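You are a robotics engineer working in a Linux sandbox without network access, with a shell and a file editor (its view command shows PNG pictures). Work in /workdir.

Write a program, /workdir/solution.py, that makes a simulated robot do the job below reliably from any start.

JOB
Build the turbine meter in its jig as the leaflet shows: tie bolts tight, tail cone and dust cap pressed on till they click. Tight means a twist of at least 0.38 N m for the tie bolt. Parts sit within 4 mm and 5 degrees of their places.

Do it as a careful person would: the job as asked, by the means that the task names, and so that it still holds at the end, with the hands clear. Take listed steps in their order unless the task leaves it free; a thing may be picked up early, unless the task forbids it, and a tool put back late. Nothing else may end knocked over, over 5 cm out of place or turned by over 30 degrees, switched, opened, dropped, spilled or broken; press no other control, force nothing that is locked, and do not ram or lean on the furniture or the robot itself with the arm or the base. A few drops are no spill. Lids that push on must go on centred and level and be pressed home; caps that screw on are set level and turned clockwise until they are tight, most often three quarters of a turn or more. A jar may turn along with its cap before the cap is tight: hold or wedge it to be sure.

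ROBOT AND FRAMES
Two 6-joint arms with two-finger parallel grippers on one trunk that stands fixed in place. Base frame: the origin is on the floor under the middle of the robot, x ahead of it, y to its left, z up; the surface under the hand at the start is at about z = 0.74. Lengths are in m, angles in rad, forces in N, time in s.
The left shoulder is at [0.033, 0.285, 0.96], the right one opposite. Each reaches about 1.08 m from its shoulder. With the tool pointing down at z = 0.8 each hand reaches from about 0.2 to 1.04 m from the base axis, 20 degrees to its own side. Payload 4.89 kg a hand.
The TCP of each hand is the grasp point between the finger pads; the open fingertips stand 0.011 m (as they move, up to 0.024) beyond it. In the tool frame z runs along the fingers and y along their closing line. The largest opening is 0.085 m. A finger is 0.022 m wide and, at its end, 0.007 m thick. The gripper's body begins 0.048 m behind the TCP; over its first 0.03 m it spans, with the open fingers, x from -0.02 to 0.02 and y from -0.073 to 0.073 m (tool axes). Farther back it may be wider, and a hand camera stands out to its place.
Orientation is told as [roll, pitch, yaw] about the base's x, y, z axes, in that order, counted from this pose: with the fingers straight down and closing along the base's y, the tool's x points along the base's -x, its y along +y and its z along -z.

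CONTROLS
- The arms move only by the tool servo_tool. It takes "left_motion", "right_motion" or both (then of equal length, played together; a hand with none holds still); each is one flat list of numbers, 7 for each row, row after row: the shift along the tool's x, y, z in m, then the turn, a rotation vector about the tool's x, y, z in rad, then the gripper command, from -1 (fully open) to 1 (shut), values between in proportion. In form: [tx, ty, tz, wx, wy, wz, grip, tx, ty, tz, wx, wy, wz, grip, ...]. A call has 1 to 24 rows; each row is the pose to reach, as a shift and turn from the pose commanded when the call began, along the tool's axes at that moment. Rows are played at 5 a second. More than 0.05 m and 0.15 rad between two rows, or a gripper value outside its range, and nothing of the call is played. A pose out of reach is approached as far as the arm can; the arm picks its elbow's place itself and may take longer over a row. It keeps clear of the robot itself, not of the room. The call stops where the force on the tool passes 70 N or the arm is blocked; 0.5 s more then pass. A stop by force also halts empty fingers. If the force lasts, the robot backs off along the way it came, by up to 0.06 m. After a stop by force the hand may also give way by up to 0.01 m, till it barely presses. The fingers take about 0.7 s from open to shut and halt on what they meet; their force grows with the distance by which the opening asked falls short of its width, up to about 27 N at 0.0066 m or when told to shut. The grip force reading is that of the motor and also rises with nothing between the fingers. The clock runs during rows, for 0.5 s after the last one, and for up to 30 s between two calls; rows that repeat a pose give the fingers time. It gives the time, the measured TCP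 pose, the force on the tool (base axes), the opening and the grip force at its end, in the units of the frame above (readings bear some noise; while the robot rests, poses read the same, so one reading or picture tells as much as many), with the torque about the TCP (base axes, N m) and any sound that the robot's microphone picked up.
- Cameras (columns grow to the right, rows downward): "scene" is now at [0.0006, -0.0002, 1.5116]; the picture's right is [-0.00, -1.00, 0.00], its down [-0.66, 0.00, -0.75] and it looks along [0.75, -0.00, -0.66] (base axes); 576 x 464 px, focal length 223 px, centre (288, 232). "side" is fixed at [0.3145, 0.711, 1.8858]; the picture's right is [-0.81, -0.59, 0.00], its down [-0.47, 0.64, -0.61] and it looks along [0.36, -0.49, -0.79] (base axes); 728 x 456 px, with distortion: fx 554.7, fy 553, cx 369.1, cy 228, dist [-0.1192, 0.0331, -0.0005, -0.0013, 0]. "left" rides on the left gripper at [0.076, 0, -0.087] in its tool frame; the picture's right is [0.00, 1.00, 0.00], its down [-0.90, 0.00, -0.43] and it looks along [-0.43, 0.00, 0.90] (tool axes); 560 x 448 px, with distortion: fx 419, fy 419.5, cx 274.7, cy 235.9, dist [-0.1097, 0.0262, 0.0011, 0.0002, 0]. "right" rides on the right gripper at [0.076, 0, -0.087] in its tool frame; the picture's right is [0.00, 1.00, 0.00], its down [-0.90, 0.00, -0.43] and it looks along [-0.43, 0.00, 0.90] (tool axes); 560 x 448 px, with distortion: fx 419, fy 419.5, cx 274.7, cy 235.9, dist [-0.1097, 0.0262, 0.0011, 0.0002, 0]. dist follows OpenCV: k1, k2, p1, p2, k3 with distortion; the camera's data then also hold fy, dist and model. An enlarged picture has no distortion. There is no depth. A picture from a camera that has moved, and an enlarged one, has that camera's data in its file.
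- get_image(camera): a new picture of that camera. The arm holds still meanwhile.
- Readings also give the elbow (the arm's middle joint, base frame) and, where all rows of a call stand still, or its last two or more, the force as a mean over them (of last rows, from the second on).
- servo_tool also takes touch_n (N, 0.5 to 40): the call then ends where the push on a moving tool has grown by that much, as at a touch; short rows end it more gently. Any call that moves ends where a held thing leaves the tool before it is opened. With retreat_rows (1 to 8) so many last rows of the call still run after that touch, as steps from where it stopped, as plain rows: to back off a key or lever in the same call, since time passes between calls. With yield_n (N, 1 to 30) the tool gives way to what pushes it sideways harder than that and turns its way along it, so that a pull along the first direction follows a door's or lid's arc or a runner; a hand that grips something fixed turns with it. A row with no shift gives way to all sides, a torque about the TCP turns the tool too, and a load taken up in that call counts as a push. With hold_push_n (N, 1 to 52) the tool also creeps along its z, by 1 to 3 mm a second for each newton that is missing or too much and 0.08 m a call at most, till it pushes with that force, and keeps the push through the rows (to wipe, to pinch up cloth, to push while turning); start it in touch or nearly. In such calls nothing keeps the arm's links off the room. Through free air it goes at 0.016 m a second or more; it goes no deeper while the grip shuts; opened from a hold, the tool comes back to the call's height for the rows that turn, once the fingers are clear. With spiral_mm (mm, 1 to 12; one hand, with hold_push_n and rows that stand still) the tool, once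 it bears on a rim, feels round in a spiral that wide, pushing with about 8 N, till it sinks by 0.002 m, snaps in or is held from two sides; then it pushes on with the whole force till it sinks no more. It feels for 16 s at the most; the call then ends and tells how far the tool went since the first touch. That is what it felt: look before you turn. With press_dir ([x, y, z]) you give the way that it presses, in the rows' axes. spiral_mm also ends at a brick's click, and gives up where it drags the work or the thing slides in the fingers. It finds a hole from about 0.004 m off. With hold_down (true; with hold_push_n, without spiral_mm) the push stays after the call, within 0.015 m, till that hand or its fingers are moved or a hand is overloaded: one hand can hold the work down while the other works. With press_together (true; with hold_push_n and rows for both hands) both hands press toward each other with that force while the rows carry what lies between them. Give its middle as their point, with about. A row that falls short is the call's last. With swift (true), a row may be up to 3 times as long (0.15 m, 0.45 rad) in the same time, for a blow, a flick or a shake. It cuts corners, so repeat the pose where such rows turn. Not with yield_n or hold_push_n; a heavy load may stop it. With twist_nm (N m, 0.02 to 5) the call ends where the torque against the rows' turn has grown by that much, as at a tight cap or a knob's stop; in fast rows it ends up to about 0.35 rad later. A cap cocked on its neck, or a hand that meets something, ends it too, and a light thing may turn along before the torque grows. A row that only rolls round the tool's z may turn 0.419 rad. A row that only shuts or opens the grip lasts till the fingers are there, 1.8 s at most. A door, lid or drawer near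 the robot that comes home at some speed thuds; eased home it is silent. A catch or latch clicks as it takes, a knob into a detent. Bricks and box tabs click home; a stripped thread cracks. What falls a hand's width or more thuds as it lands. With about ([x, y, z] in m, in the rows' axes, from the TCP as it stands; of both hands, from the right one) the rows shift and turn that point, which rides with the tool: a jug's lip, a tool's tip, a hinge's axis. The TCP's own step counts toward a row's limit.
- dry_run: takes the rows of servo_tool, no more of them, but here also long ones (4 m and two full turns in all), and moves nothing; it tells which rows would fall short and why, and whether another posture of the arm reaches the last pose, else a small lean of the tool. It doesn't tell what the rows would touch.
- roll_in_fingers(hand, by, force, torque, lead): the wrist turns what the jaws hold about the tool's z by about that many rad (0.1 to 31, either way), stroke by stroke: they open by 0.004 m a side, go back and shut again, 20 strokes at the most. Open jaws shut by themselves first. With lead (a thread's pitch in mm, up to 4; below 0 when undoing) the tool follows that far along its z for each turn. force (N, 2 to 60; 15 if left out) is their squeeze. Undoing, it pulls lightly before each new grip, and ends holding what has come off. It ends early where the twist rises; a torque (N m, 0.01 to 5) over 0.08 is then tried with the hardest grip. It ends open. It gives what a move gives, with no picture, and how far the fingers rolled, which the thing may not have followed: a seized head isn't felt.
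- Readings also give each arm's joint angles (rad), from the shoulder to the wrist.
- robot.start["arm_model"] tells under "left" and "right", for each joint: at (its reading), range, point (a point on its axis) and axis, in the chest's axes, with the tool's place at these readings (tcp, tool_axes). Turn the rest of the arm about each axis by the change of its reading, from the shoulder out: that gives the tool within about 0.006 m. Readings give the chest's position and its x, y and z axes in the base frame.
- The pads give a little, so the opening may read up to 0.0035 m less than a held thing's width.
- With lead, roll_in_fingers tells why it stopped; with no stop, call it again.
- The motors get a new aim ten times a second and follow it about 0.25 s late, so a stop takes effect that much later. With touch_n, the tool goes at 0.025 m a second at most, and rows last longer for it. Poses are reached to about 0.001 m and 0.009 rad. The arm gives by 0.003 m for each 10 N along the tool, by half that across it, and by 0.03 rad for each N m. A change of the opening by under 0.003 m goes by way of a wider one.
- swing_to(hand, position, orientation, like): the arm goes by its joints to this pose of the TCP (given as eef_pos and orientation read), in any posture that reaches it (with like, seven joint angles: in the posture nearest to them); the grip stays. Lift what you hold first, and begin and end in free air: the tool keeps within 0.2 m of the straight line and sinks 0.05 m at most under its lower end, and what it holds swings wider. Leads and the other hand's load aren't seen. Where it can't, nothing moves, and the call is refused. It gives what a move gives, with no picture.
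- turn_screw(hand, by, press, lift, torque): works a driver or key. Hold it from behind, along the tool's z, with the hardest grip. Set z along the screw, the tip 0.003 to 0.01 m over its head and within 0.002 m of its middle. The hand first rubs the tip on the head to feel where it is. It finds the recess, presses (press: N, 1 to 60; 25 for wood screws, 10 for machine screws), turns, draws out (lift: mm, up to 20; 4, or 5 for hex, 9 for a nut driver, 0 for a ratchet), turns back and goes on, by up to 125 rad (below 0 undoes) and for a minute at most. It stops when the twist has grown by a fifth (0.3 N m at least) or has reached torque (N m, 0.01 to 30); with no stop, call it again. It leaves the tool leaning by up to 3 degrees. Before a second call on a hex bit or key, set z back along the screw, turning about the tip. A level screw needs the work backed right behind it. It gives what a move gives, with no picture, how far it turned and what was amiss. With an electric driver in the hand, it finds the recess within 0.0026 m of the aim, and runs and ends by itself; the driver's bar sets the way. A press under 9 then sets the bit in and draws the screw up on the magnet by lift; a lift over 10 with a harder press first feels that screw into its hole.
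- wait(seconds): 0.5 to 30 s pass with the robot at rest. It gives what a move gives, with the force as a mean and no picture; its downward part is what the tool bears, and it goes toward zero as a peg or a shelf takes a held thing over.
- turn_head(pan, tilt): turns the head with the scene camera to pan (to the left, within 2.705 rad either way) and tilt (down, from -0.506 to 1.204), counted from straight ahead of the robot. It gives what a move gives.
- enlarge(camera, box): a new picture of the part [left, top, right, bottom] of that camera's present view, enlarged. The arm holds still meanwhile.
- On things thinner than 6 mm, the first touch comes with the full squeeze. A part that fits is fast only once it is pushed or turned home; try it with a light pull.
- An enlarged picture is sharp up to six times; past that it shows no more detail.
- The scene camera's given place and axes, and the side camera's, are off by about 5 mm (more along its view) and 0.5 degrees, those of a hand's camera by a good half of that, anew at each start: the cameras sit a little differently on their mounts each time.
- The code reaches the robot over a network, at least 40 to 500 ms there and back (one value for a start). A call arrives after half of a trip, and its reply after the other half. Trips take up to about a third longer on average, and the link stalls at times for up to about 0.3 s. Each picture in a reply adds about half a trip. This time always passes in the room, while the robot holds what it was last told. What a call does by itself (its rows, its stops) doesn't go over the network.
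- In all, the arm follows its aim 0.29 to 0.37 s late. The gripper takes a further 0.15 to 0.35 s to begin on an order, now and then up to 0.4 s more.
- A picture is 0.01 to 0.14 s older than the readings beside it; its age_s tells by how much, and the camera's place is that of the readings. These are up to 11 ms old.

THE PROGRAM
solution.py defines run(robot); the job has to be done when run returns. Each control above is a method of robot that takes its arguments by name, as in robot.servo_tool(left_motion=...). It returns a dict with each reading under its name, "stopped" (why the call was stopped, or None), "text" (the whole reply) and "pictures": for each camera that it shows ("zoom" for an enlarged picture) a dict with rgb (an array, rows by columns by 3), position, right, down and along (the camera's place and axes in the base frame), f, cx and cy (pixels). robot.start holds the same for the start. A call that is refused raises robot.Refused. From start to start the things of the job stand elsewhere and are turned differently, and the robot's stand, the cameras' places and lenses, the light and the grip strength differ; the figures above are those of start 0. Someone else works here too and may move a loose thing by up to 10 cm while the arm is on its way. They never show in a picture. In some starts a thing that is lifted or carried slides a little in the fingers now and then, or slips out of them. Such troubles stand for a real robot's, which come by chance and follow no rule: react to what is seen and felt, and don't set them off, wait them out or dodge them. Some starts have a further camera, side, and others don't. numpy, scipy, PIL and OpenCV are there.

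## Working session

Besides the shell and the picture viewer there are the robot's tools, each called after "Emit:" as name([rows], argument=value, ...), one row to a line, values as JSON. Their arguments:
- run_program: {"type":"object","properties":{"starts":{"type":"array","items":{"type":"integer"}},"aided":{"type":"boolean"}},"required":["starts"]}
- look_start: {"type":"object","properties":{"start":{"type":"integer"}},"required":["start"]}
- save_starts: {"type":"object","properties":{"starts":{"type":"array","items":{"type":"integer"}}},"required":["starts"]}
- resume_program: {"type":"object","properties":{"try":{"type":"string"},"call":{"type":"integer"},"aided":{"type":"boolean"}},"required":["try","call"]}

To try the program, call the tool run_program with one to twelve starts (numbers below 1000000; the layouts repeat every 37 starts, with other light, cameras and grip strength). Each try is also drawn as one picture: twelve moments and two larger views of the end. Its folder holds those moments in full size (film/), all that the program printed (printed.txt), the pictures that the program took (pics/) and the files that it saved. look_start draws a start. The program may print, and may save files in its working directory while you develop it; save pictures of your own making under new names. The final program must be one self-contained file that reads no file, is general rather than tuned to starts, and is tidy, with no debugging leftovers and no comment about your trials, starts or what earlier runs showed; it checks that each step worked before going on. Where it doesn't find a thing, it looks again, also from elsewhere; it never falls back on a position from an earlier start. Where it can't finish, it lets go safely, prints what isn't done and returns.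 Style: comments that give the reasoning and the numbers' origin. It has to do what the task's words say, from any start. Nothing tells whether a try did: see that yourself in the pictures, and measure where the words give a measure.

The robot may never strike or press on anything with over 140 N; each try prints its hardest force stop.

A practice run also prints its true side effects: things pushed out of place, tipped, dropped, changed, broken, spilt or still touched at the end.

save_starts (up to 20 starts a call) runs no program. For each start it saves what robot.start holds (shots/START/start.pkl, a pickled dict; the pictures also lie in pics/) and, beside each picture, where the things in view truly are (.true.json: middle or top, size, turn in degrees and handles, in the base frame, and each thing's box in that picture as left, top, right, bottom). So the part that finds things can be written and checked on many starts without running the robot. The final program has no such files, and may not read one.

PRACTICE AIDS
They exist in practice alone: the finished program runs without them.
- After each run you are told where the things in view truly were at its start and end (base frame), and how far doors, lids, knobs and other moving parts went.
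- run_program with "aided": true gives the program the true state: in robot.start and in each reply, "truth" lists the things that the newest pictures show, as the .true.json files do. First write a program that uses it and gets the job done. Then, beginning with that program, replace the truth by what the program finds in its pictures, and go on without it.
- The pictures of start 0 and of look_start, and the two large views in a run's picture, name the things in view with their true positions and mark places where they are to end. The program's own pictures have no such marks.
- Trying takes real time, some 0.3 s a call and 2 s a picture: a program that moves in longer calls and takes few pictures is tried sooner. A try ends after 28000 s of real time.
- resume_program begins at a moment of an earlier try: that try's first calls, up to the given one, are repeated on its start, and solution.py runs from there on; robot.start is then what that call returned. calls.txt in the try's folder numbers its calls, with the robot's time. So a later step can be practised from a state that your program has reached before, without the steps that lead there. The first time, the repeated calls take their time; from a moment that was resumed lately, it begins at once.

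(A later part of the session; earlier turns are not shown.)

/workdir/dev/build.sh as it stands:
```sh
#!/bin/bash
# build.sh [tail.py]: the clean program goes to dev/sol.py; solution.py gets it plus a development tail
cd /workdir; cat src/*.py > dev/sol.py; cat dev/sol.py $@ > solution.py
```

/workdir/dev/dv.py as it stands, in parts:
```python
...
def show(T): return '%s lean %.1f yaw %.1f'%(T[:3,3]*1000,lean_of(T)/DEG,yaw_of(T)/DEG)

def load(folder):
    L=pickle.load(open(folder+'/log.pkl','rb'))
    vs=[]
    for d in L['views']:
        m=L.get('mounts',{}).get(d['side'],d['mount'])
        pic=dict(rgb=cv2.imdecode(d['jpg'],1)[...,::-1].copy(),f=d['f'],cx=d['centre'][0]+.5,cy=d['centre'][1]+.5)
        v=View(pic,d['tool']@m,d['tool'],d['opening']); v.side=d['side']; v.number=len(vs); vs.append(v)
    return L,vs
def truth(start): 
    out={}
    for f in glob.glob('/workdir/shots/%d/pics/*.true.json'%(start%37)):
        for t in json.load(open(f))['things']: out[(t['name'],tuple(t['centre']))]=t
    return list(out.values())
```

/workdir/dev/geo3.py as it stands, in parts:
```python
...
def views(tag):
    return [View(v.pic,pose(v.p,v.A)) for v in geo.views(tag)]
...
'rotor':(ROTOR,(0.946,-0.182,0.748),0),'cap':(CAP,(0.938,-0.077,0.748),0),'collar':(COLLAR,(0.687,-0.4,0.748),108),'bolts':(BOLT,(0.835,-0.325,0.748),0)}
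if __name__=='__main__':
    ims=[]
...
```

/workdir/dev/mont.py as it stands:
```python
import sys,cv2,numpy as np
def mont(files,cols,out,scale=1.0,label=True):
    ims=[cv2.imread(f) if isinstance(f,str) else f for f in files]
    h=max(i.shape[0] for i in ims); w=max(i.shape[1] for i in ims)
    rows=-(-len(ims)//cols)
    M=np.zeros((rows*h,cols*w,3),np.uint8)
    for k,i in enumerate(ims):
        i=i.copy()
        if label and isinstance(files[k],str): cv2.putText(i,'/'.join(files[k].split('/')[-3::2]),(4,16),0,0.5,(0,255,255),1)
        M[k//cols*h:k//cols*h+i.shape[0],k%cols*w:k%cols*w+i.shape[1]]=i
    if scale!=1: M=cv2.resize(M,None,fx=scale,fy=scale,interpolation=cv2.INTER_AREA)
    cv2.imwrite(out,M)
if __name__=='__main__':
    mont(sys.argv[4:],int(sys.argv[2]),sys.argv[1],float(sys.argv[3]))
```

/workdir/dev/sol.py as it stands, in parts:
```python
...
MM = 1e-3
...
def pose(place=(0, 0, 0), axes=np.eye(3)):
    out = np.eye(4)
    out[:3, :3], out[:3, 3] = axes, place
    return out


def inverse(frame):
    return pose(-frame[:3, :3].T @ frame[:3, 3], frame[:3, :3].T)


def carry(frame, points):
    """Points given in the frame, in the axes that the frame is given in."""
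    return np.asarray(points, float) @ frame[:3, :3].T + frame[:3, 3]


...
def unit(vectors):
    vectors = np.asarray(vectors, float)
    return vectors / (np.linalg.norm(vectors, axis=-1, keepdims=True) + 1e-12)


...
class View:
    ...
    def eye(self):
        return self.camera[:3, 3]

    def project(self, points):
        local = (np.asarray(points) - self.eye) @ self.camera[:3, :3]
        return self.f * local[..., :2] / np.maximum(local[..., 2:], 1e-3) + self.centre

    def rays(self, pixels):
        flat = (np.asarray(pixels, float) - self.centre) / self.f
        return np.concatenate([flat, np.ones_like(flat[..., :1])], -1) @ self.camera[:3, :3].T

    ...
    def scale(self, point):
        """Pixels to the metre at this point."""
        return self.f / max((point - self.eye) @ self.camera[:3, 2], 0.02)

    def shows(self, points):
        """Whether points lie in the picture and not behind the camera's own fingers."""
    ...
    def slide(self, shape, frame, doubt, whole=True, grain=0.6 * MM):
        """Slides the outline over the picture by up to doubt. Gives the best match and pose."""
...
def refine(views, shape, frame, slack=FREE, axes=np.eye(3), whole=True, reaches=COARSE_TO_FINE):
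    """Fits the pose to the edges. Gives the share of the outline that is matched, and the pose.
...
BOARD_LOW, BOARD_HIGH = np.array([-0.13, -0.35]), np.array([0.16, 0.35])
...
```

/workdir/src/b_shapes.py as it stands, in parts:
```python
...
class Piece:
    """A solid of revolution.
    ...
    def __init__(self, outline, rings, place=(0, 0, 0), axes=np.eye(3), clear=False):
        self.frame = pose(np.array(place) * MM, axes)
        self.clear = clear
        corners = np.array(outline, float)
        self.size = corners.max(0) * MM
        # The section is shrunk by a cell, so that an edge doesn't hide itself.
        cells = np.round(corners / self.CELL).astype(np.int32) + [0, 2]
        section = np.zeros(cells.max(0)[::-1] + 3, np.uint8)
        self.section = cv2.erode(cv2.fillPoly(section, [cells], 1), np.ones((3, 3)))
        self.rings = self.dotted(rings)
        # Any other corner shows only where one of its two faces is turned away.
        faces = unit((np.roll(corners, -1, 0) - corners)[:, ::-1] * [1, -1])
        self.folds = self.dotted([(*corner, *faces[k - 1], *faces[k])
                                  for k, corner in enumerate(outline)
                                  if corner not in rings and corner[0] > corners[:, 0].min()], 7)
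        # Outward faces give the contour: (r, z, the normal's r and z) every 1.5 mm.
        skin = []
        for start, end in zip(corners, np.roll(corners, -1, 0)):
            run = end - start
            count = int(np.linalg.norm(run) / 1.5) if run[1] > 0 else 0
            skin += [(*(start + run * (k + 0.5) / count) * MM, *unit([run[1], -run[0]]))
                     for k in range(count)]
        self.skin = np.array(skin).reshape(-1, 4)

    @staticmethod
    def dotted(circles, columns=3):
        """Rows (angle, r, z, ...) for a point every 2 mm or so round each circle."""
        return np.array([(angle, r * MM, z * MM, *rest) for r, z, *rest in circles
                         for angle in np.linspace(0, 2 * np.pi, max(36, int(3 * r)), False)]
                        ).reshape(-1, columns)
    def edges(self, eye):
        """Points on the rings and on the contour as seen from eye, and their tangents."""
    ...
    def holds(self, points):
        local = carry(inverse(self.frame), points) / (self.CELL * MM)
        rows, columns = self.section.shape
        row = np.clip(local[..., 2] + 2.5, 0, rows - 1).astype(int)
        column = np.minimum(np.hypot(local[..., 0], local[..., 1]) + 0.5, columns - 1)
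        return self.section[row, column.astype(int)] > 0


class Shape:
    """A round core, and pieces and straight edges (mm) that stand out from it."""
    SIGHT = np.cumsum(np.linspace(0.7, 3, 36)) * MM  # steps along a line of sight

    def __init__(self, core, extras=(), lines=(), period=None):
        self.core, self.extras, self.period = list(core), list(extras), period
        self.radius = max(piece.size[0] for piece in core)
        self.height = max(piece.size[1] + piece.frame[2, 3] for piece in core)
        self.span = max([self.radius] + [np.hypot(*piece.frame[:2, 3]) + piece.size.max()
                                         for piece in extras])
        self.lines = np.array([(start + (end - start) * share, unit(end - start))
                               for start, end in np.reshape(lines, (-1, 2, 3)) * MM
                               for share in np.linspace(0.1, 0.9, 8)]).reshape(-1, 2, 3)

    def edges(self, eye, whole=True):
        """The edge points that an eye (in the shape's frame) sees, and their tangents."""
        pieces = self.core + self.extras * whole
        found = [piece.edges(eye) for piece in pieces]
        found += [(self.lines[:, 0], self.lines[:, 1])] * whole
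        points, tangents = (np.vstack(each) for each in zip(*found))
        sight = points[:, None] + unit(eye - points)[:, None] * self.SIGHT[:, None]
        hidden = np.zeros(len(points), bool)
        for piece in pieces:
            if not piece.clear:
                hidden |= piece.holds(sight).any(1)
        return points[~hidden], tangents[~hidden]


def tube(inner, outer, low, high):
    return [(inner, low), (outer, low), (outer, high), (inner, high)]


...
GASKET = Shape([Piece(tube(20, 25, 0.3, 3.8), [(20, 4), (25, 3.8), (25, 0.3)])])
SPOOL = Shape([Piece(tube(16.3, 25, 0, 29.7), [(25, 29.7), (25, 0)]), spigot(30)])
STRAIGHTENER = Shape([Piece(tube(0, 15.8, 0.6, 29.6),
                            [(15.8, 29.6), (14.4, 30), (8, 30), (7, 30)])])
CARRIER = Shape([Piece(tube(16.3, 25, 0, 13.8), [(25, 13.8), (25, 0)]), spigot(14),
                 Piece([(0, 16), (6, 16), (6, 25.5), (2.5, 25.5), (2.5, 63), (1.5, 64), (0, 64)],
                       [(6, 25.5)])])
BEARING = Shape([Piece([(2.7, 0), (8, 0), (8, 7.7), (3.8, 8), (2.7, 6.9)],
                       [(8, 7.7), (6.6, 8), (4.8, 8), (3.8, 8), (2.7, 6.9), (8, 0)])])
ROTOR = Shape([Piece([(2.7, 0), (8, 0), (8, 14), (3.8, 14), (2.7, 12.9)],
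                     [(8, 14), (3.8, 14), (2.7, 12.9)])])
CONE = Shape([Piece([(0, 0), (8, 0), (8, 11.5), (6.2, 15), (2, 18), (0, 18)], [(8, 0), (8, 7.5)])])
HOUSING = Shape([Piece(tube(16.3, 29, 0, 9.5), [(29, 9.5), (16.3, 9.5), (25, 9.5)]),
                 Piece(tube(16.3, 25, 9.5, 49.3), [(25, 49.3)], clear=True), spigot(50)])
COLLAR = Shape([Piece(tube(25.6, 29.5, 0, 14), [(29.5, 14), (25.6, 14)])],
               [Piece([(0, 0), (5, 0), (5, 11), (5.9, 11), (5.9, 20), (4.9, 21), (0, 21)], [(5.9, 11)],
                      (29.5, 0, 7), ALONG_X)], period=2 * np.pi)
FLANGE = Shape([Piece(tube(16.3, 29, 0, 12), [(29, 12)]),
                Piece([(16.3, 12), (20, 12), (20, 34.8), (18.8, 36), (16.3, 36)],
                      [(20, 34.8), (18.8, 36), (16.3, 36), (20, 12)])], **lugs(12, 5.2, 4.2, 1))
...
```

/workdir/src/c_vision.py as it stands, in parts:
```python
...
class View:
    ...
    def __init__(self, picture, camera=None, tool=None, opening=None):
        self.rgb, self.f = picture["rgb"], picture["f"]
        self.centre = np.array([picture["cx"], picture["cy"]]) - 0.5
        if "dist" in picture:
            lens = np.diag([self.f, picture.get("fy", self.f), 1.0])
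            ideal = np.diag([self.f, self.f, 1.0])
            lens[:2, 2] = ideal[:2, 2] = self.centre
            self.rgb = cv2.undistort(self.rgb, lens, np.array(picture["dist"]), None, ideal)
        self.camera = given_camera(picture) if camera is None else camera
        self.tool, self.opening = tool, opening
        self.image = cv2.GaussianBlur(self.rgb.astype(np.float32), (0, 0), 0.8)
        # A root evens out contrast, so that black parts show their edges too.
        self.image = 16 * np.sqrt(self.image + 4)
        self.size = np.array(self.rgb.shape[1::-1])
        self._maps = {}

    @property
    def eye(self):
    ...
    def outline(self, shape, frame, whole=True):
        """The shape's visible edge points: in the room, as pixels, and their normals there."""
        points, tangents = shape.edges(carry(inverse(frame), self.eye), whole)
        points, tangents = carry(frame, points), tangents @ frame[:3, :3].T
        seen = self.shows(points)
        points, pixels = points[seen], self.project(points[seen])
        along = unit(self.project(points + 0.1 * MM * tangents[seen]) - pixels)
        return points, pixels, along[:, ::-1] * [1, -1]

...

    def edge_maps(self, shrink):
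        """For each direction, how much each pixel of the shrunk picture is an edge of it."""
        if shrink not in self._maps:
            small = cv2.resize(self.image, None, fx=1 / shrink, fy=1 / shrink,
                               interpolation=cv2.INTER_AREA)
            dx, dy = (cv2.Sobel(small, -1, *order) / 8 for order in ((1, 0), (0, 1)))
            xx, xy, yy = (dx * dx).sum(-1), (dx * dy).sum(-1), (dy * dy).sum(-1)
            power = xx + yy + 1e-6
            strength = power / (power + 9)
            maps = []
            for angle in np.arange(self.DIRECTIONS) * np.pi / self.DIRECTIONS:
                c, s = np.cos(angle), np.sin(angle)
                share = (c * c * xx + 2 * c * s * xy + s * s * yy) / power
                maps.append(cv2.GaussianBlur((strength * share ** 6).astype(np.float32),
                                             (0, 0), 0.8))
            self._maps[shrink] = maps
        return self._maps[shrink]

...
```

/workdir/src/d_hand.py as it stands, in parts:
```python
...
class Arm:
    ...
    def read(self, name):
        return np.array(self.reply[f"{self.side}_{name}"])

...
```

View /workdir/pics/m.png

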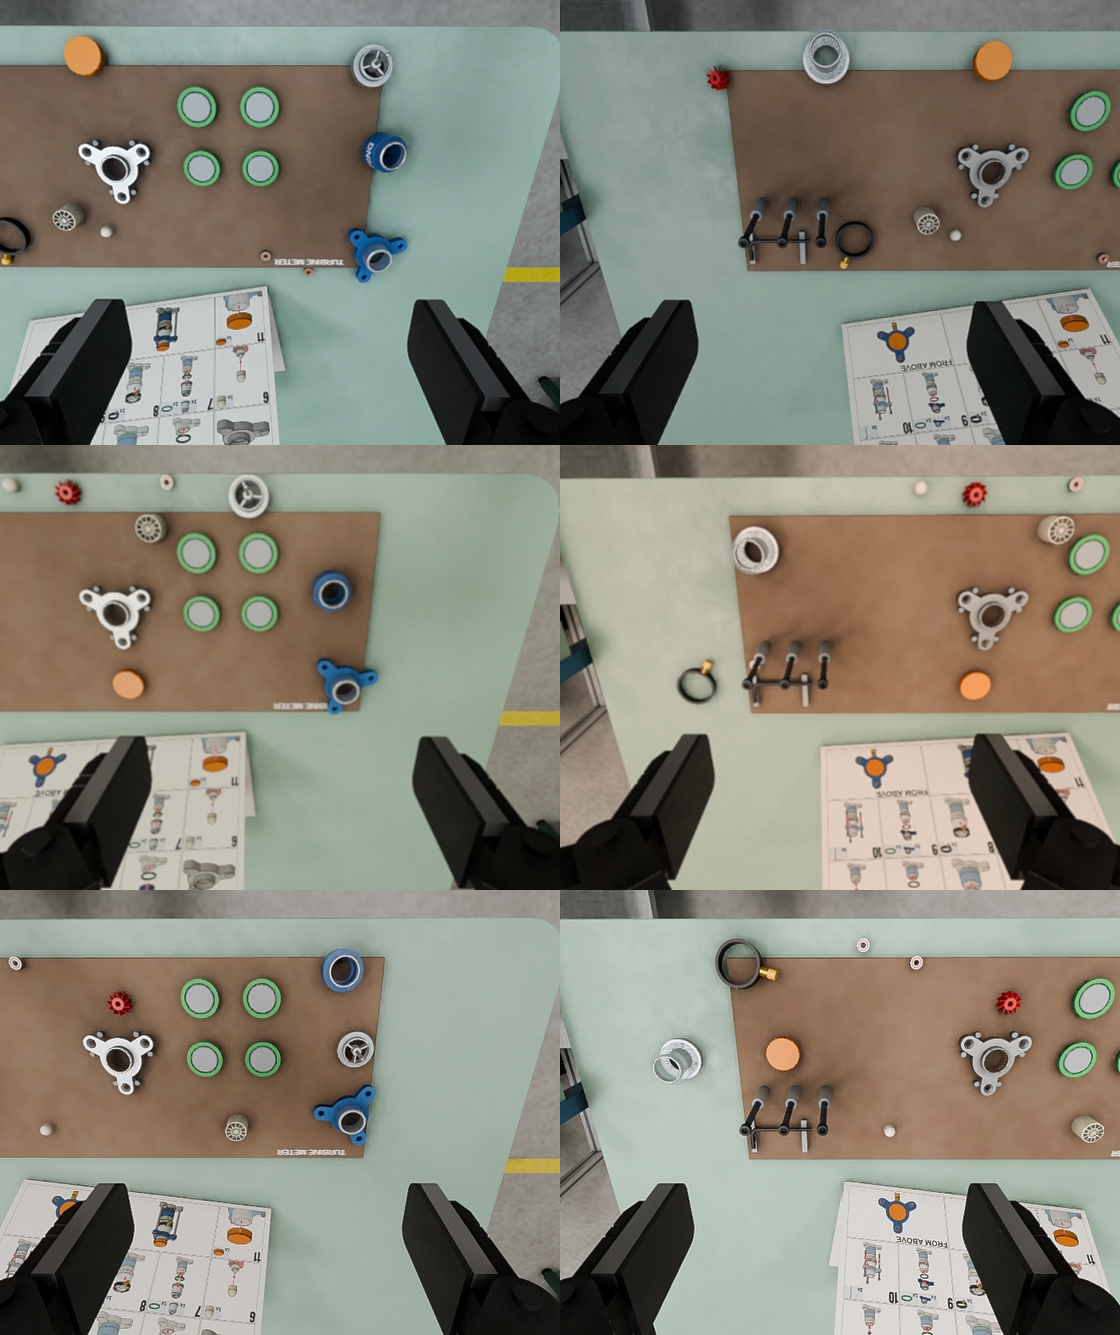

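```bash
cd /workdir && cat > dev/col.py <<'E'
from dv import *
N={'inlet spool':SPOOL,'flow straightener':STRAIGHTENER,'shaft carrier':CARRIER,'ball bearing':BEARING,'rotor':ROTOR,'clear housing':HOUSING,'pick-up collar':COLLAR,'outlet flange':FLANGE,'tail cone':CONE}
rows=[]
for s in range(12):
    L,vs=load('/workdir/runs/008_start%d'%s); B=L['board']
    wide=[i for i,v in enumerate(vs) if v.f<500]
    tiles=[vs[i+k] for i in wide for k in (1,2,3,4)]
    out=[]
    for i in wide:
        v=vs[i]; g=np.stack(np.meshgrid(np.arange(-.17,.2,.005),np.arange(-.5,.5,.005),[0]),-1).reshape(-1,3)
        d=np.maximum(BOARD_LOW-g[:,:2],g[:,:2]-BOARD_HIGH).max(1); P=carry(B,g); ok=v.shows(P); uv=np.round(v.project(P)).astype(int)
        lg=np.log(v.rgb+8.)
        for m in (d<-.005,d>.005):
            c=np.median(lg[uv[ok&m,1],uv[ok&m,0]],0); out+=[c[0]-c[1],c[2]-c[1],c[1]]
    print(s,np.array(out))
    row=[]
    for t in sorted([t for t in truth(s) if t['name'] in N],key=lambda t:t['name']):
        P=np.array(t['centre']); best=max(tiles,key=lambda v:np.minimum(v.project(P),v.size-v.project(P)).min()+1e4*v.shows(P[None])[0])
        u=best.project(P); h=max(N[t['name']].span*1.5,0.02)*best.scale(P)
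        M=np.array([[h/45,0,u[0]-h],[0,h/45,u[1]-h]]); row.append(cv2.warpAffine(best.rgb[...,::-1],M,(90,90),flags=cv2.INTER_CUBIC|cv2.WARP_INVERSE_MAP))
    rows+=row+[np.zeros((90,90,3),np.uint8)]*(10-len(row))
mont(rows,10,'/workdir/pics/m.png')
E
cd dev && python3 col.py
```

```text
0 [ 0.21 -0.21  4.98 -0.04 -0.07  5.34  0.2  -0.2   4.86 -0.04 -0.05  5.25]
1 [ 0.19 -0.19  4.62 -0.16 -0.07  5.15  0.25 -0.24  4.53 -0.07 -0.08  5.11]
2 [ 0.26 -0.26  4.81 -0.02 -0.1   5.2   0.25 -0.25  4.89 -0.03 -0.07  5.33]
3 [ 0.21 -0.23  4.74 -0.07 -0.05  5.22  0.22 -0.21  4.87 -0.07 -0.05  5.32]
4 [ 0.23 -0.2   4.55 -0.09 -0.07  5.06  0.19 -0.18  4.63 -0.12 -0.03  5.18]
5 [ 0.19 -0.23  4.66 -0.1  -0.09  5.12  0.19 -0.25  4.72 -0.09 -0.09  5.21]
6 [ 0.18 -0.16  4.77 -0.09 -0.05  5.19  0.2  -0.17  4.9  -0.05 -0.04  5.37]
7 [ 0.21 -0.25  4.76 -0.09 -0.1   5.18  0.29 -0.28  4.81  0.   -0.1   5.27]
8 [ 0.16 -0.16  4.66 -0.17 -0.04  5.17  0.19 -0.19  4.54 -0.12 -0.04  5.1 ]
9 [ 0.17 -0.16  4.8  -0.14 -0.04  5.25  0.18 -0.17  4.78 -0.1  -0.03  5.26]
10 [ 0.16 -0.17  4.89 -0.09 -0.06  5.26  0.16 -0.14  4.88 -0.09 -0.02  5.29]
11 [ 0.16 -0.12  4.85 -0.09 -0.03  5.23  0.15 -0.14  4.86 -0.08 -0.03  5.29]
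```

View /workdir/pics/m.png

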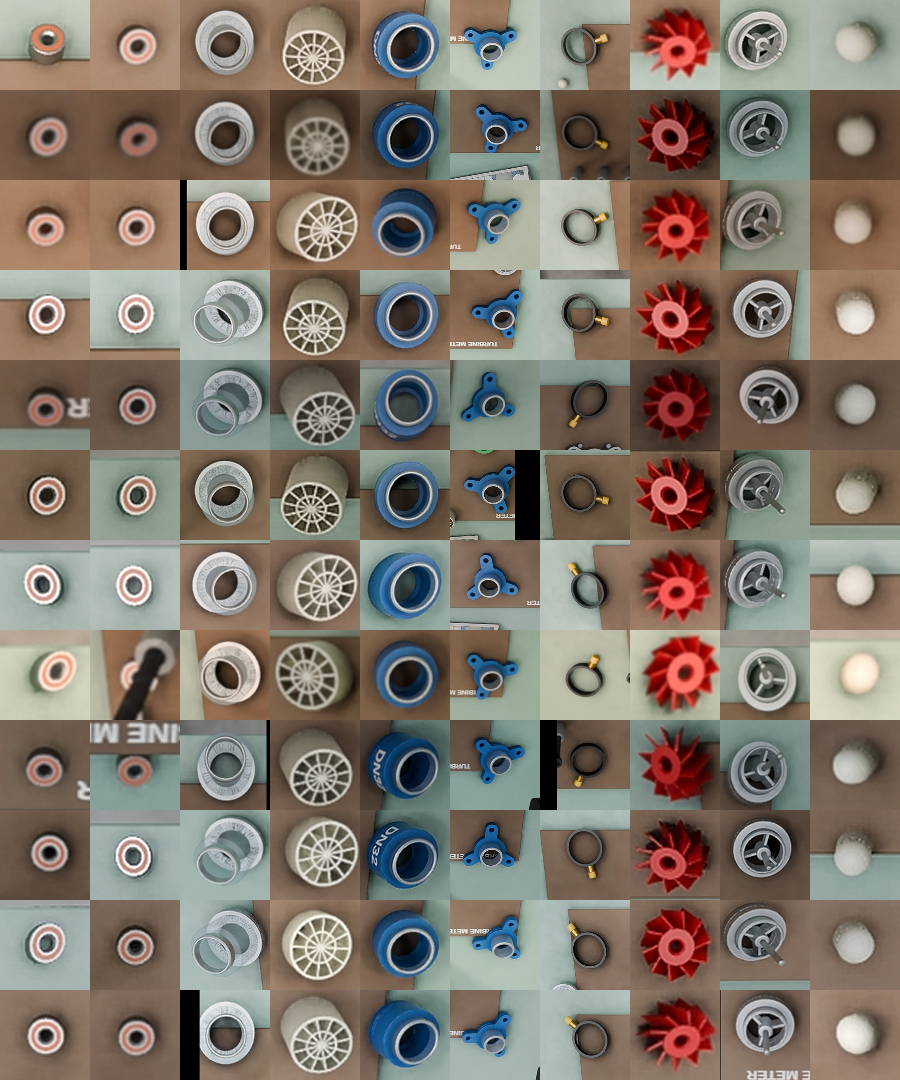

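```bash
cd /workdir && cat > dev/orth.py <<'E'
from dv import *
def ortho(v,B,x0,x1,y0,y1,z,res):
    xs=np.arange(x1,x0,-res); ys=np.arange(y1,y0,-res)
    g=np.stack([*np.meshgrid(xs,ys,indexing='ij'),np.full((len(xs),len(ys)),z)],-1)
    return cv2.remap(v.rgb[...,::-1].copy(),v.project(carry(B,g)).astype(np.float32),None,cv2.INTER_CUBIC)
def grid(im,x1,y1,res,step):
    im=im.copy()
    for k in range(-100,100):
        r=int(round((x1-k*step)/res)); c=int(round((y1-k*step)/res))
        if 0<=r<im.shape[0]: im[r,::4]=(0,255,255); cv2.putText(im,'%d'%round(k*step*1000),(0,r-1),0,0.33,(0,0,255),1)
        if 0<=c<im.shape[1]: im[::4,c]=(0,255,255); cv2.putText(im,'%d'%round(k*step*1000),(c+1,9),0,0.33,(0,0,255),1)
    return im
if __name__=='__main__':
    ims=[]
    for s in range(12):
        L,vs=load('/workdir/runs/008_start%d'%s); B=L['board']
        w=[v for v in vs if v.f<500]
        a=ortho(w[0],B,.14,.36,0,.36,-.008,.0015); b=ortho(w[1],B,.14,.36,-.36,0,-.008,.0015)
        ims.append(grid(np.hstack([a,b]),.36,.36,.0015,.05))
    mont(ims,2,'/workdir/pics/m.png')
E
cd dev && python3 orth.py; sed -n 1,40p geo3.py
```

```text
from dv import *
import geo
def views(tag):
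    return [View(v.pic,pose(v.p,v.A)) for v in geo.views(tag)]
T0={'jig':(BASE,(0.785,-0.045,0.748),0),'spool':(SPOOL,(0.7,0.297,0.748),0),'carrier':(CARRIER,(0.743,0.388,0.74),0),'straightener':(STRAIGHTENER,(0.909,0.137,0.748),0),
'flange':(FLANGE,(0.947,0.283,0.748),-1),'gasket':(GASKET,(0.705,0.155,0.757),0),'housing':(HOUSING,(0.725,-0.229,0.748),0),'cone':(CONE,(0.753,-0.45,0.74),0),'bearing':(BEARING,(0.798,-0.136,0.748),0),
'rotor':(ROTOR,(0.946,-0.182,0.748),0),'cap':(CAP,(0.938,-0.077,0.748),0),'collar':(COLLAR,(0.687,-0.4,0.748),108),'bolts':(BOLT,(0.835,-0.325,0.748),0)}
if __name__=='__main__':
    ims=[]
    for n,(sh,p,yaw) in T0.items():
        if len(sys.argv)>1 and n not in sys.argv: continue
        V=views(n); T=pose(p,about_z(yaw*DEG)); t=time.time()
        m,T=V[0].slide(sh,T,0.012); t1=time.time(); s,T=refine(V,sh,T)
        print(n,'%.2f %.2f'%(m,s),show(T),'%.2f %.2f'%(t1-t,time.time()-t1))
        # per-ring offsets
        for pc in sh.core+sh.extras[:1]:
            for r,z in sorted(set(map(tuple,pc.rings[:,1:3]))|set(map(tuple,pc.folds[:,1:3]))):
                A=[];b=[];tot=0
                for v in V:
                    P,uv,nn=v.outline(sh,T); L=carry(inverse(T@pc.frame),P); k=(abs(np.hypot(L[:,0],L[:,1])-r)<1e-6)&(abs(L[:,2]-z)<1e-6)
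                    if not k.any(): continue
                    P,uv,nn,L=P[k],uv[k],nn[k],L[k]; d,ok=v.nearest_edges(uv,nn,0.6e-3*v.scale(P[0])); tot+=len(d)
                    Rr=(T@pc.frame)[:3,:3]; er=unit(L*[1,1,0])@Rr.T; ez=Rr[:,2]
                    A.append(np.c_[((v.project(P+er*1e-4)-uv)*nn).sum(1),((v.project(P+ez*1e-4)-uv)*nn).sum(1)][ok]*10); b.append(d[ok])
                if not A: continue
                A=np.vstack(A);b=np.concatenate(b);w=np.ones(len(b))
                for it in range(8): x=np.linalg.lstsq(A*w[:,None],b*w,rcond=None)[0]; w=1/np.sqrt(1+((A@x-b)/0.5)**2)
                print('    ring %.1f %.1f -> %.2f %.2f  found %.2f inl %.2f'%(r*1000,z*1000,r*1000+x[0],z*1000+x[1],len(b)/tot,(abs(A@x-b)<1).sum()/tot))
        ims+=[overlay(v,[(sh,T)])[:,40:520] for v in V[1:2]]
    mont(ims,4,'/tmp/m.png')
```

View /workdir/pics/m.png

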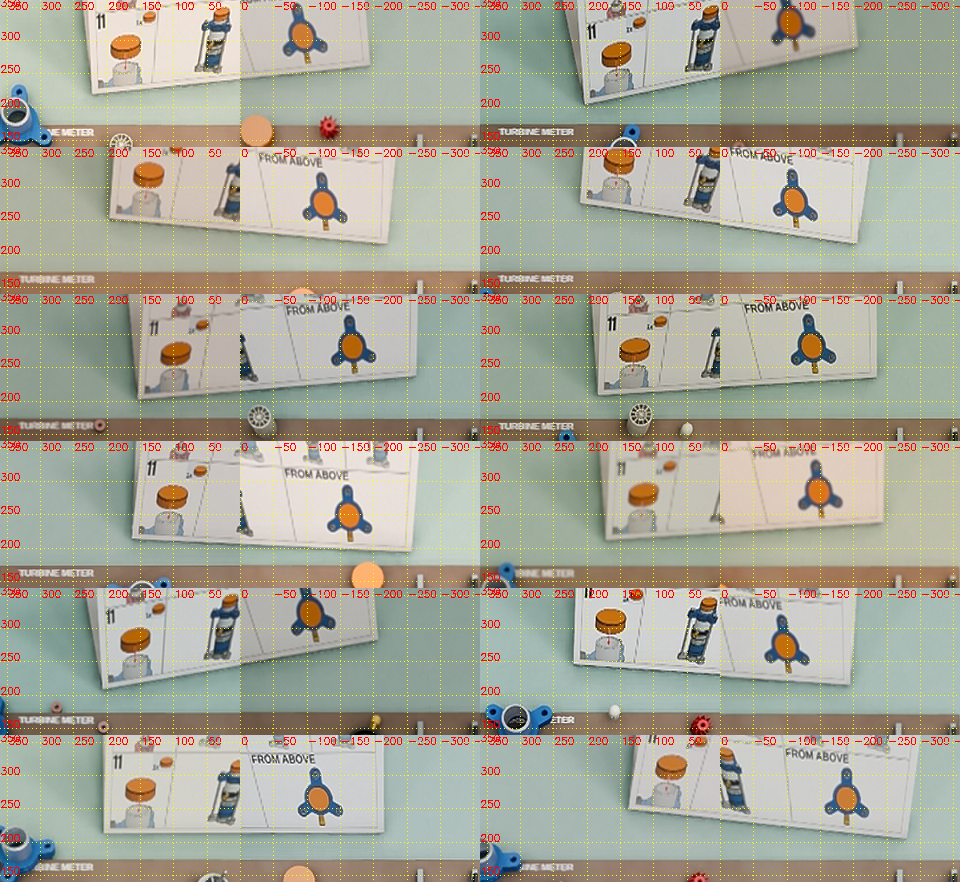

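```bash
cd /workdir/dev && python3 - <<'E'
from dv import *
from geo3 import views
from orth import ortho,grid
import geo
V=views('bolts'); 
try: V+=views('key')
except Exception as e: print(e)
B=pose((0.785,-0.045,0.748))
print([np.round(carry(inverse(B),v.eye),3) for v in V])
mont([v.rgb[...,::-1] for v in V],3,'/workdir/pics/m.png',0.75)
E
```

```text
[array([-0.09, -0.29,  0.39]), array([-0.2, -0.4,  0.3]), array([-0.29, -0.19,  0.23]), array([-0.01, -0.4 ,  0.39])]
```

View /workdir/pics/m.png

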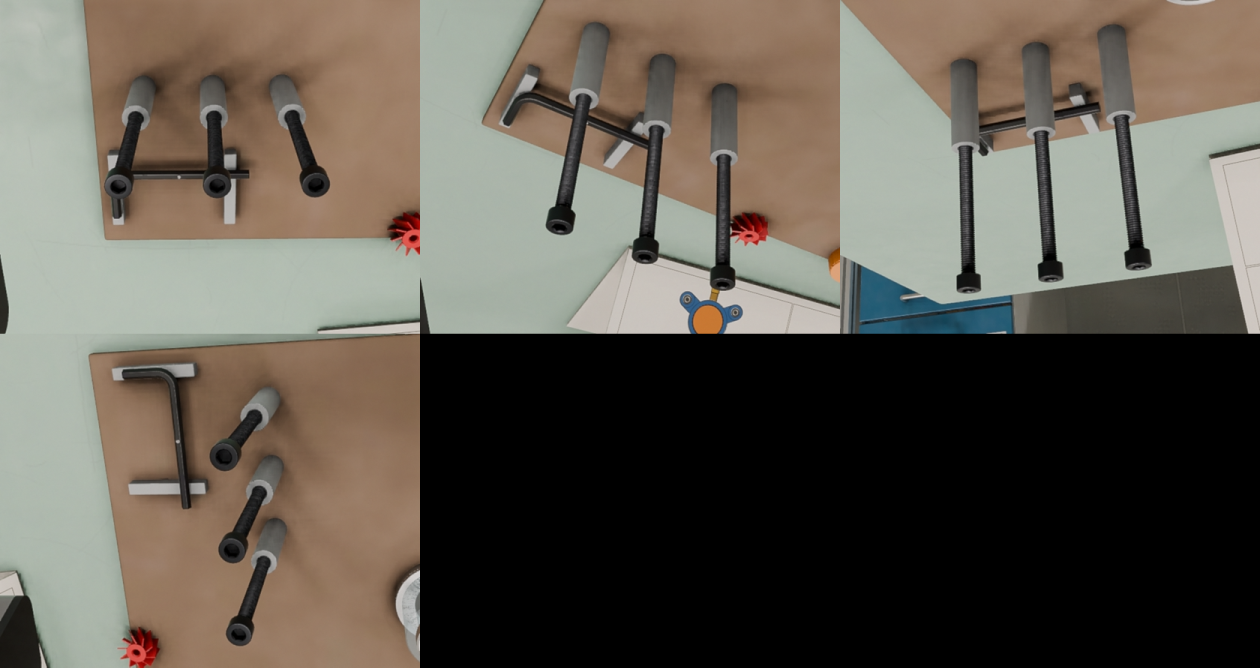

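```bash
cd /workdir/dev && python3 - <<'E'
from dv import *
from geo3 import views
from orth import ortho,grid
V=views('bolts'); B=pose((0.785,-0.045,0.748))
def tri(obs):
    A=np.zeros((3,3));b=np.zeros(3)
    for k,u in obs:
        d=unit(V[k].rays(np.array(u)/0.75)); M=np.eye(3)-np.outer(d,d); A+=M; b+=M@V[k].eye
    return carry(inverse(B),np.linalg.solve(A,b))*1000
print('dot',tri([(0,(179,177)),(3,(178,442-334))]))
print('rail end',tri([(0,(229.5,224)),(3,(129,490-334)),(1,(609-420,166))]))
print('sleeve top',tri([(0,(214,117)),(3,(260,492-334)),(1,(656-420,129)),(2,(1040-840,132))]))
ims=[grid(ortho(V[k],B,.07,.165,-.355,-.225,z,.00025),.165,-.225,.00025,.01) for k,z in ((0,.012),(3,.012),(0,.0155),(3,.0155))]
mont(ims,2,'/workdir/pics/m.png')
E
```

```text
dot [ 107.91 -302.61   18.35]
rail end [ 150.27 -267.16    9.23]
sleeve top [  49.86 -279.97   54.28]
```

View /workdir/pics/m.png

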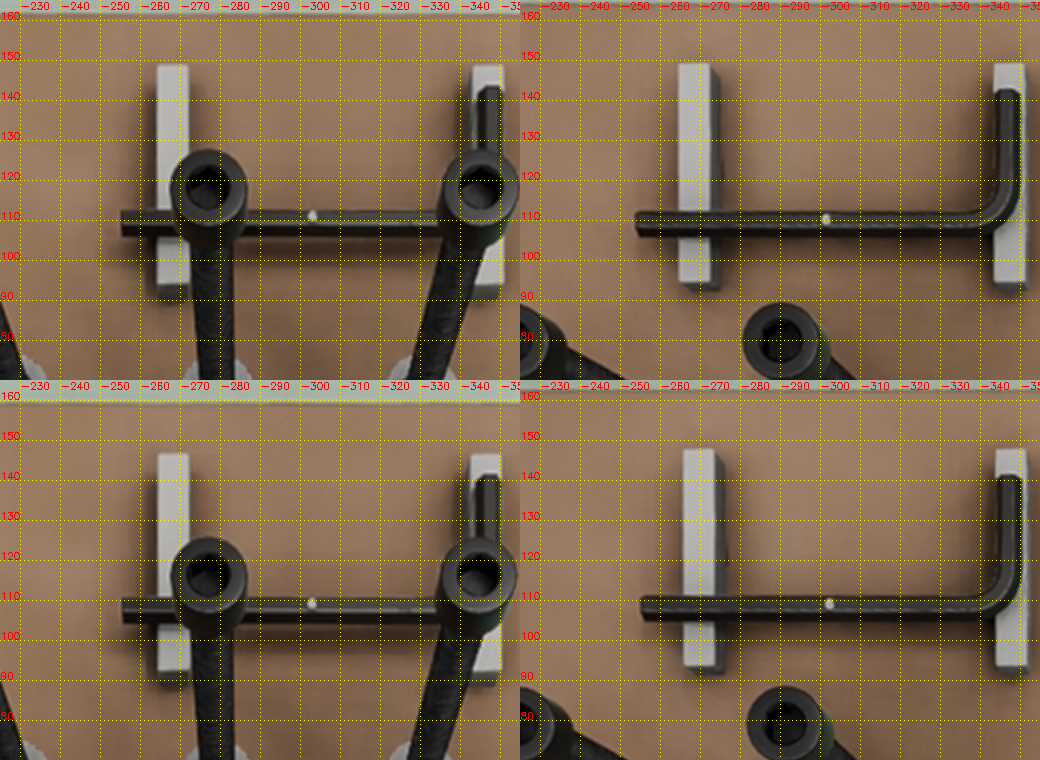

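```bash
cd /workdir/dev && python3 - <<'E'
from dv import *
from geo3 import views
from orth import ortho,grid
V=views('rotor'); T=pose((0.946,-0.182,0.748)); T=V[0].slide(ROTOR,T,.01)[1]; m,T=refine(V,ROTOR,T); print(m,show(T))
T=pose(T[:3,3])
ims=[]
for v in V[:3]:
    print(np.round(carry(inverse(T),v.eye),3))
    ims+=[grid(ortho(v,T,-.02,.02,-.02,.02,.014,.0001),.02,.02,.0001,.005)]
for v in V[:3]:
    ims+=[grid(ortho(v,T,-.02,.02,-.02,.02,.0,.0001),.02,.02,.0001,.005)]
mont(ims,3,'/workdir/pics/m.png')
E
```

```text
0.6194029850746269 [ 945.86 -182.06  748.19] lean 0.8 yaw 0.0
[-0.11 -0.    0.3 ]
[-0.2  -0.09  0.23]
[-0.31  0.02  0.18]
```

View /workdir/pics/m.png

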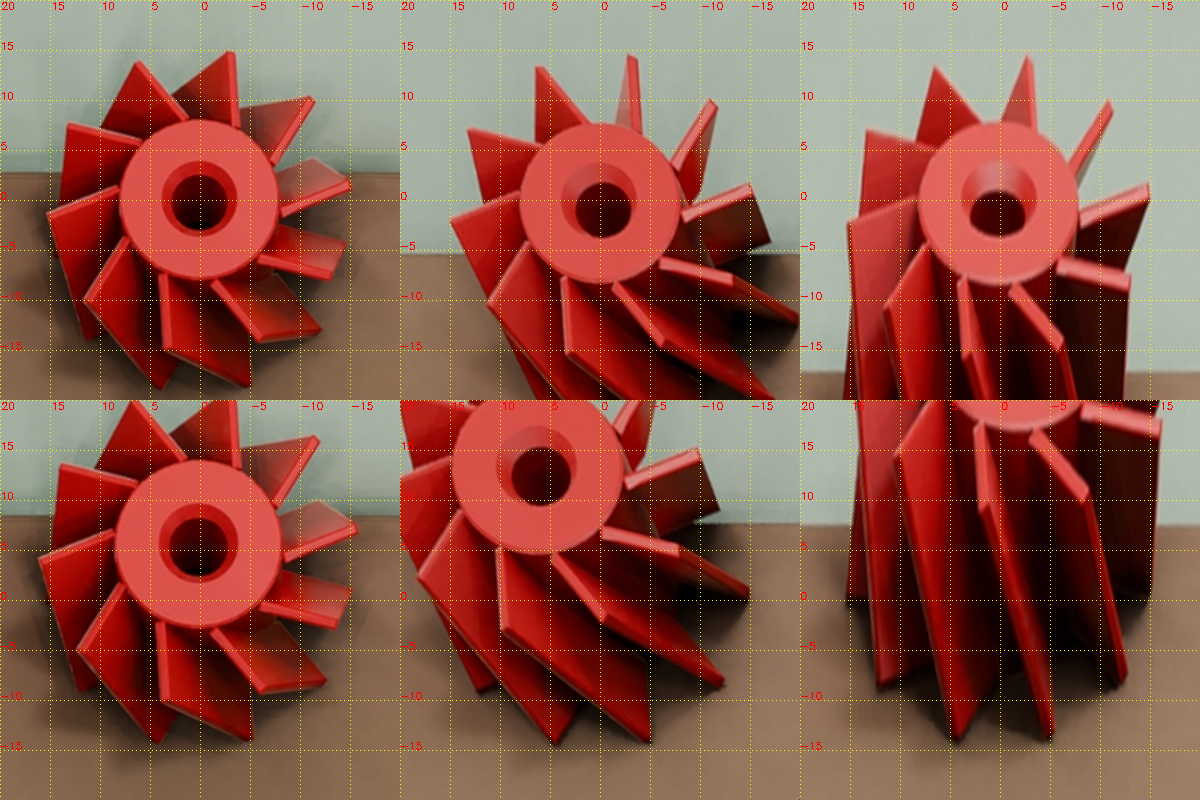

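```bash
cd /workdir && python3 - <<'E'
p='src/b_shapes.py'; s=open(p).read()
s=s.replace('''        self.skin = np.array(skin).reshape(-1, 4)
''','''        self.skin = np.array(skin).reshape(-1, 4)
        # The surface as points 3 mm apart, to keep the hands clear of it.
        a, r, z = np.array([(angle, *spot) for start, end in zip(corners, np.roll(corners, -1, 0))
                            for spot in np.linspace(start, end, 1 + int(np.hypot(*end - start) / 3), False)
                            for angle in np.linspace(0, 2 * np.pi, 1 + int(2 * spot[0]), False)]).T
        self.cloud = carry(self.frame, np.c_[r * np.cos(a), r * np.sin(a), z] * MM)
''')
s=s.replace('''    """A round core, and pieces and straight edges (mm) that stand out from it."""''','''    """A round core, and pieces and straight edges (mm) that stand out from it.

    hull: pieces that take up room but have no edges to go by.
    period: the turn after which the shape looks the same; None if it is round.
    """''')
s=s.replace('''    def __init__(self, core, extras=(), lines=(), period=None):
        self.core, self.extras, self.period = list(core), list(extras), period
        self.radius = max(piece.size[0] for piece in core)
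''','''    def __init__(self, core, extras=(), lines=(), period=None, hull=()):
        self.core, self.extras, self.period = list(core), list(extras), period
        self.body = self.core + list(hull)
        self.cloud = np.vstack([piece.cloud for piece in self.body + self.extras])
        self.radius = max(piece.size[0] for piece in self.body)
''')
s=s.replace('''        self.span = max([self.radius] + [np.hypot(*piece.frame[:2, 3]) + piece.size.max()
                                         for piece in extras])
''','''        self.span = np.hypot(*self.cloud[:, :2].T).max()
''')
s=s.replace('''        pieces = self.core + self.extras * whole
        found = [piece.edges(eye) for piece in pieces]
        found += [(self.lines[:, 0], self.lines[:, 1])] * whole
        points, tangents = (np.vstack(each) for each in zip(*found))
        sight = points[:, None] + unit(eye - points)[:, None] * self.SIGHT[:, None]
        hidden = np.zeros(len(points), bool)
        for piece in pieces:
            if not piece.clear:
                hidden |= piece.holds(sight).any(1)
        return points[~hidden], tangents[~hidden]
''','''        found = [piece.edges(eye) for piece in self.core + self.extras * whole]
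        found += [(self.lines[:, 0], self.lines[:, 1])] * whole
        points, tangents = (np.vstack(each) for each in zip(*found))
        seen = ~self.hides(points, eye, whole)
        return points[seen], tangents[seen]

    def hides(self, points, eye, whole=True):
        sight = points[:, None] + unit(eye - points)[:, None] * self.SIGHT[:, None]
        hidden = np.zeros(len(points), bool)
        for piece in self.body + self.extras * whole:
            if not piece.clear:
                hidden |= piece.holds(sight).any(1)
        return hidden
''')
s=s.replace('''                     [(8, 14), (3.8, 14), (2.7, 12.9)])])''','''                     [(8, 14), (3.8, 14), (2.7, 12.9)])],
              hull=[Piece(tube(7, 15, 0.5, 13), [])])  # the blades''')
s+='''SLEEVE = Shape([Piece(tube(4.3, 7.2, 0, 55), [(7.2, 55)])])
PEG = Shape([Piece(tube(0, 22, 0, 9), []), Piece(tube(0, 18.5, 9, 15), [(18.5, 15)])])
'''
open(p,'w').write(s)

p='src/c_vision.py'; s=open(p).read()
s=s.replace('''        self._maps = {}

    @property''','''        self.screens = []  # shapes, with their poses, that may hide what is fitted
        self._maps = {}

    @property''')
s=s.replace('''        seen = self.shows(points)
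        points, pixels''','''        seen = self.shows(points)
        for screen, place in self.screens:
            seen &= ~screen.hides(carry(inverse(place), points), carry(inverse(place), self.eye))
        points, pixels''')
s=s.replace('''    def edge_maps(self, shrink):''','''    def tint(self, pixels):
        """The logarithms of red and of blue against green; shade leaves them alone."""
        colours = np.log(cv2.remap(self.rgb, pixels.astype(np.float32), None, cv2.INTER_LINEAR) + 8.0)
        return colours[..., [0, 2]] - colours[..., [1]]

    def edge_maps(self, shrink):''')
open(p,'w').write(s)
E
dev/build.sh; cd dev; cat > col2.py <<'E'
from dv import *
N={'inlet spool':SPOOL,'flow straightener':STRAIGHTENER,'shaft carrier':CARRIER,'ball bearing':BEARING,'rotor':ROTOR,'clear housing':HOUSING,'pick-up collar':COLLAR,'outlet flange':FLANGE,'tail cone':CONE,'green gasket':GASKET}
R={}
for s in range(12):
    L,vs=load('/workdir/runs/008_start%d'%s); B=L['board']
    wide=[i for i,v in enumerate(vs) if v.f<500]
    tiles=[vs[i+k] for i in wide for k in (1,2,3,4)]
    for t in [t for t in truth(s) if t['name'] in N and t['tilt']<2]:
        sh=N[t['name']]; P=np.array(t['centre']); v=max(tiles,key=lambda v:np.minimum(v.project(P),v.size-v.project(P)).min()+1e4*v.shows(P[None])[0])
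        T=pose(P-[0,0,sh.height/2]); m,T=v.slide(sh,T,.015,whole=False)
        uv=v.project(carry(T,np.vstack([p.cloud for p in sh.body])))
        c=np.median(v.tint(uv[None])[0],0); l=np.median(cv2.remap(v.rgb,uv[None].astype(np.float32),None,1)[0].max(-1))
        R.setdefault(t['name'],[]).append([*c,l,m])
for n,r in R.items(): r=np.array(r); print(n.ljust(18),len(r),len(N[n].cloud),r.min(0),np.median(r,0),r.max(0))
E
python3 col2.py
```

```text
green gasket       48 368 [ -0.62  -0.48 117.     0.86] [ -0.39  -0.37 147.25   0.89] [ -0.27  -0.26 188.     0.91]
inlet spool        8 1484 [ -0.41   0.17 102.     0.83] [ -0.24   0.21 124.     0.85] [ -0.18   0.3  146.     0.87]
flow straightener  12 527 [  0.03  -0.17 111.     0.51] [  0.05  -0.13 145.5    0.57] [  0.11  -0.08 185.     0.63]
shaft carrier      7 1258 [-0.06 -0.04 98.    0.61] [ -0.01   0.   117.     0.65] [  0.03   0.02 151.5    0.67]
ball bearing       23 123 [ -0.06  -0.13 117.     0.46] [  0.09  -0.06 150.     0.74] [  0.27   0.   210.     0.79]
rotor              11 535 [ 0.77 -0.2  81.    0.62] [  0.94  -0.05 132.     0.71] [  1.1    0.   179.     0.78]
clear housing      10 2644 [ -0.08  -0.05 140.5    0.61] [ -0.02  -0.01 174.     0.7 ] [  0.05   0.02 200.     0.73]
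pick-up collar     10 929 [ 0.01 -0.13 38.    0.74] [ 0.03 -0.05 79.25  0.78] [  0.11   0.   107.     0.84]
outlet flange      8 2416 [-0.33  0.15 96.    0.7 ] [ -0.24   0.19 107.     0.74] [ -0.14   0.31 143.     0.76]
tail cone          12 152 [  0.    -0.13 130.5    0.49] [  0.04  -0.08 167.75   0.76] [  0.11  -0.04 223.     0.86]
```

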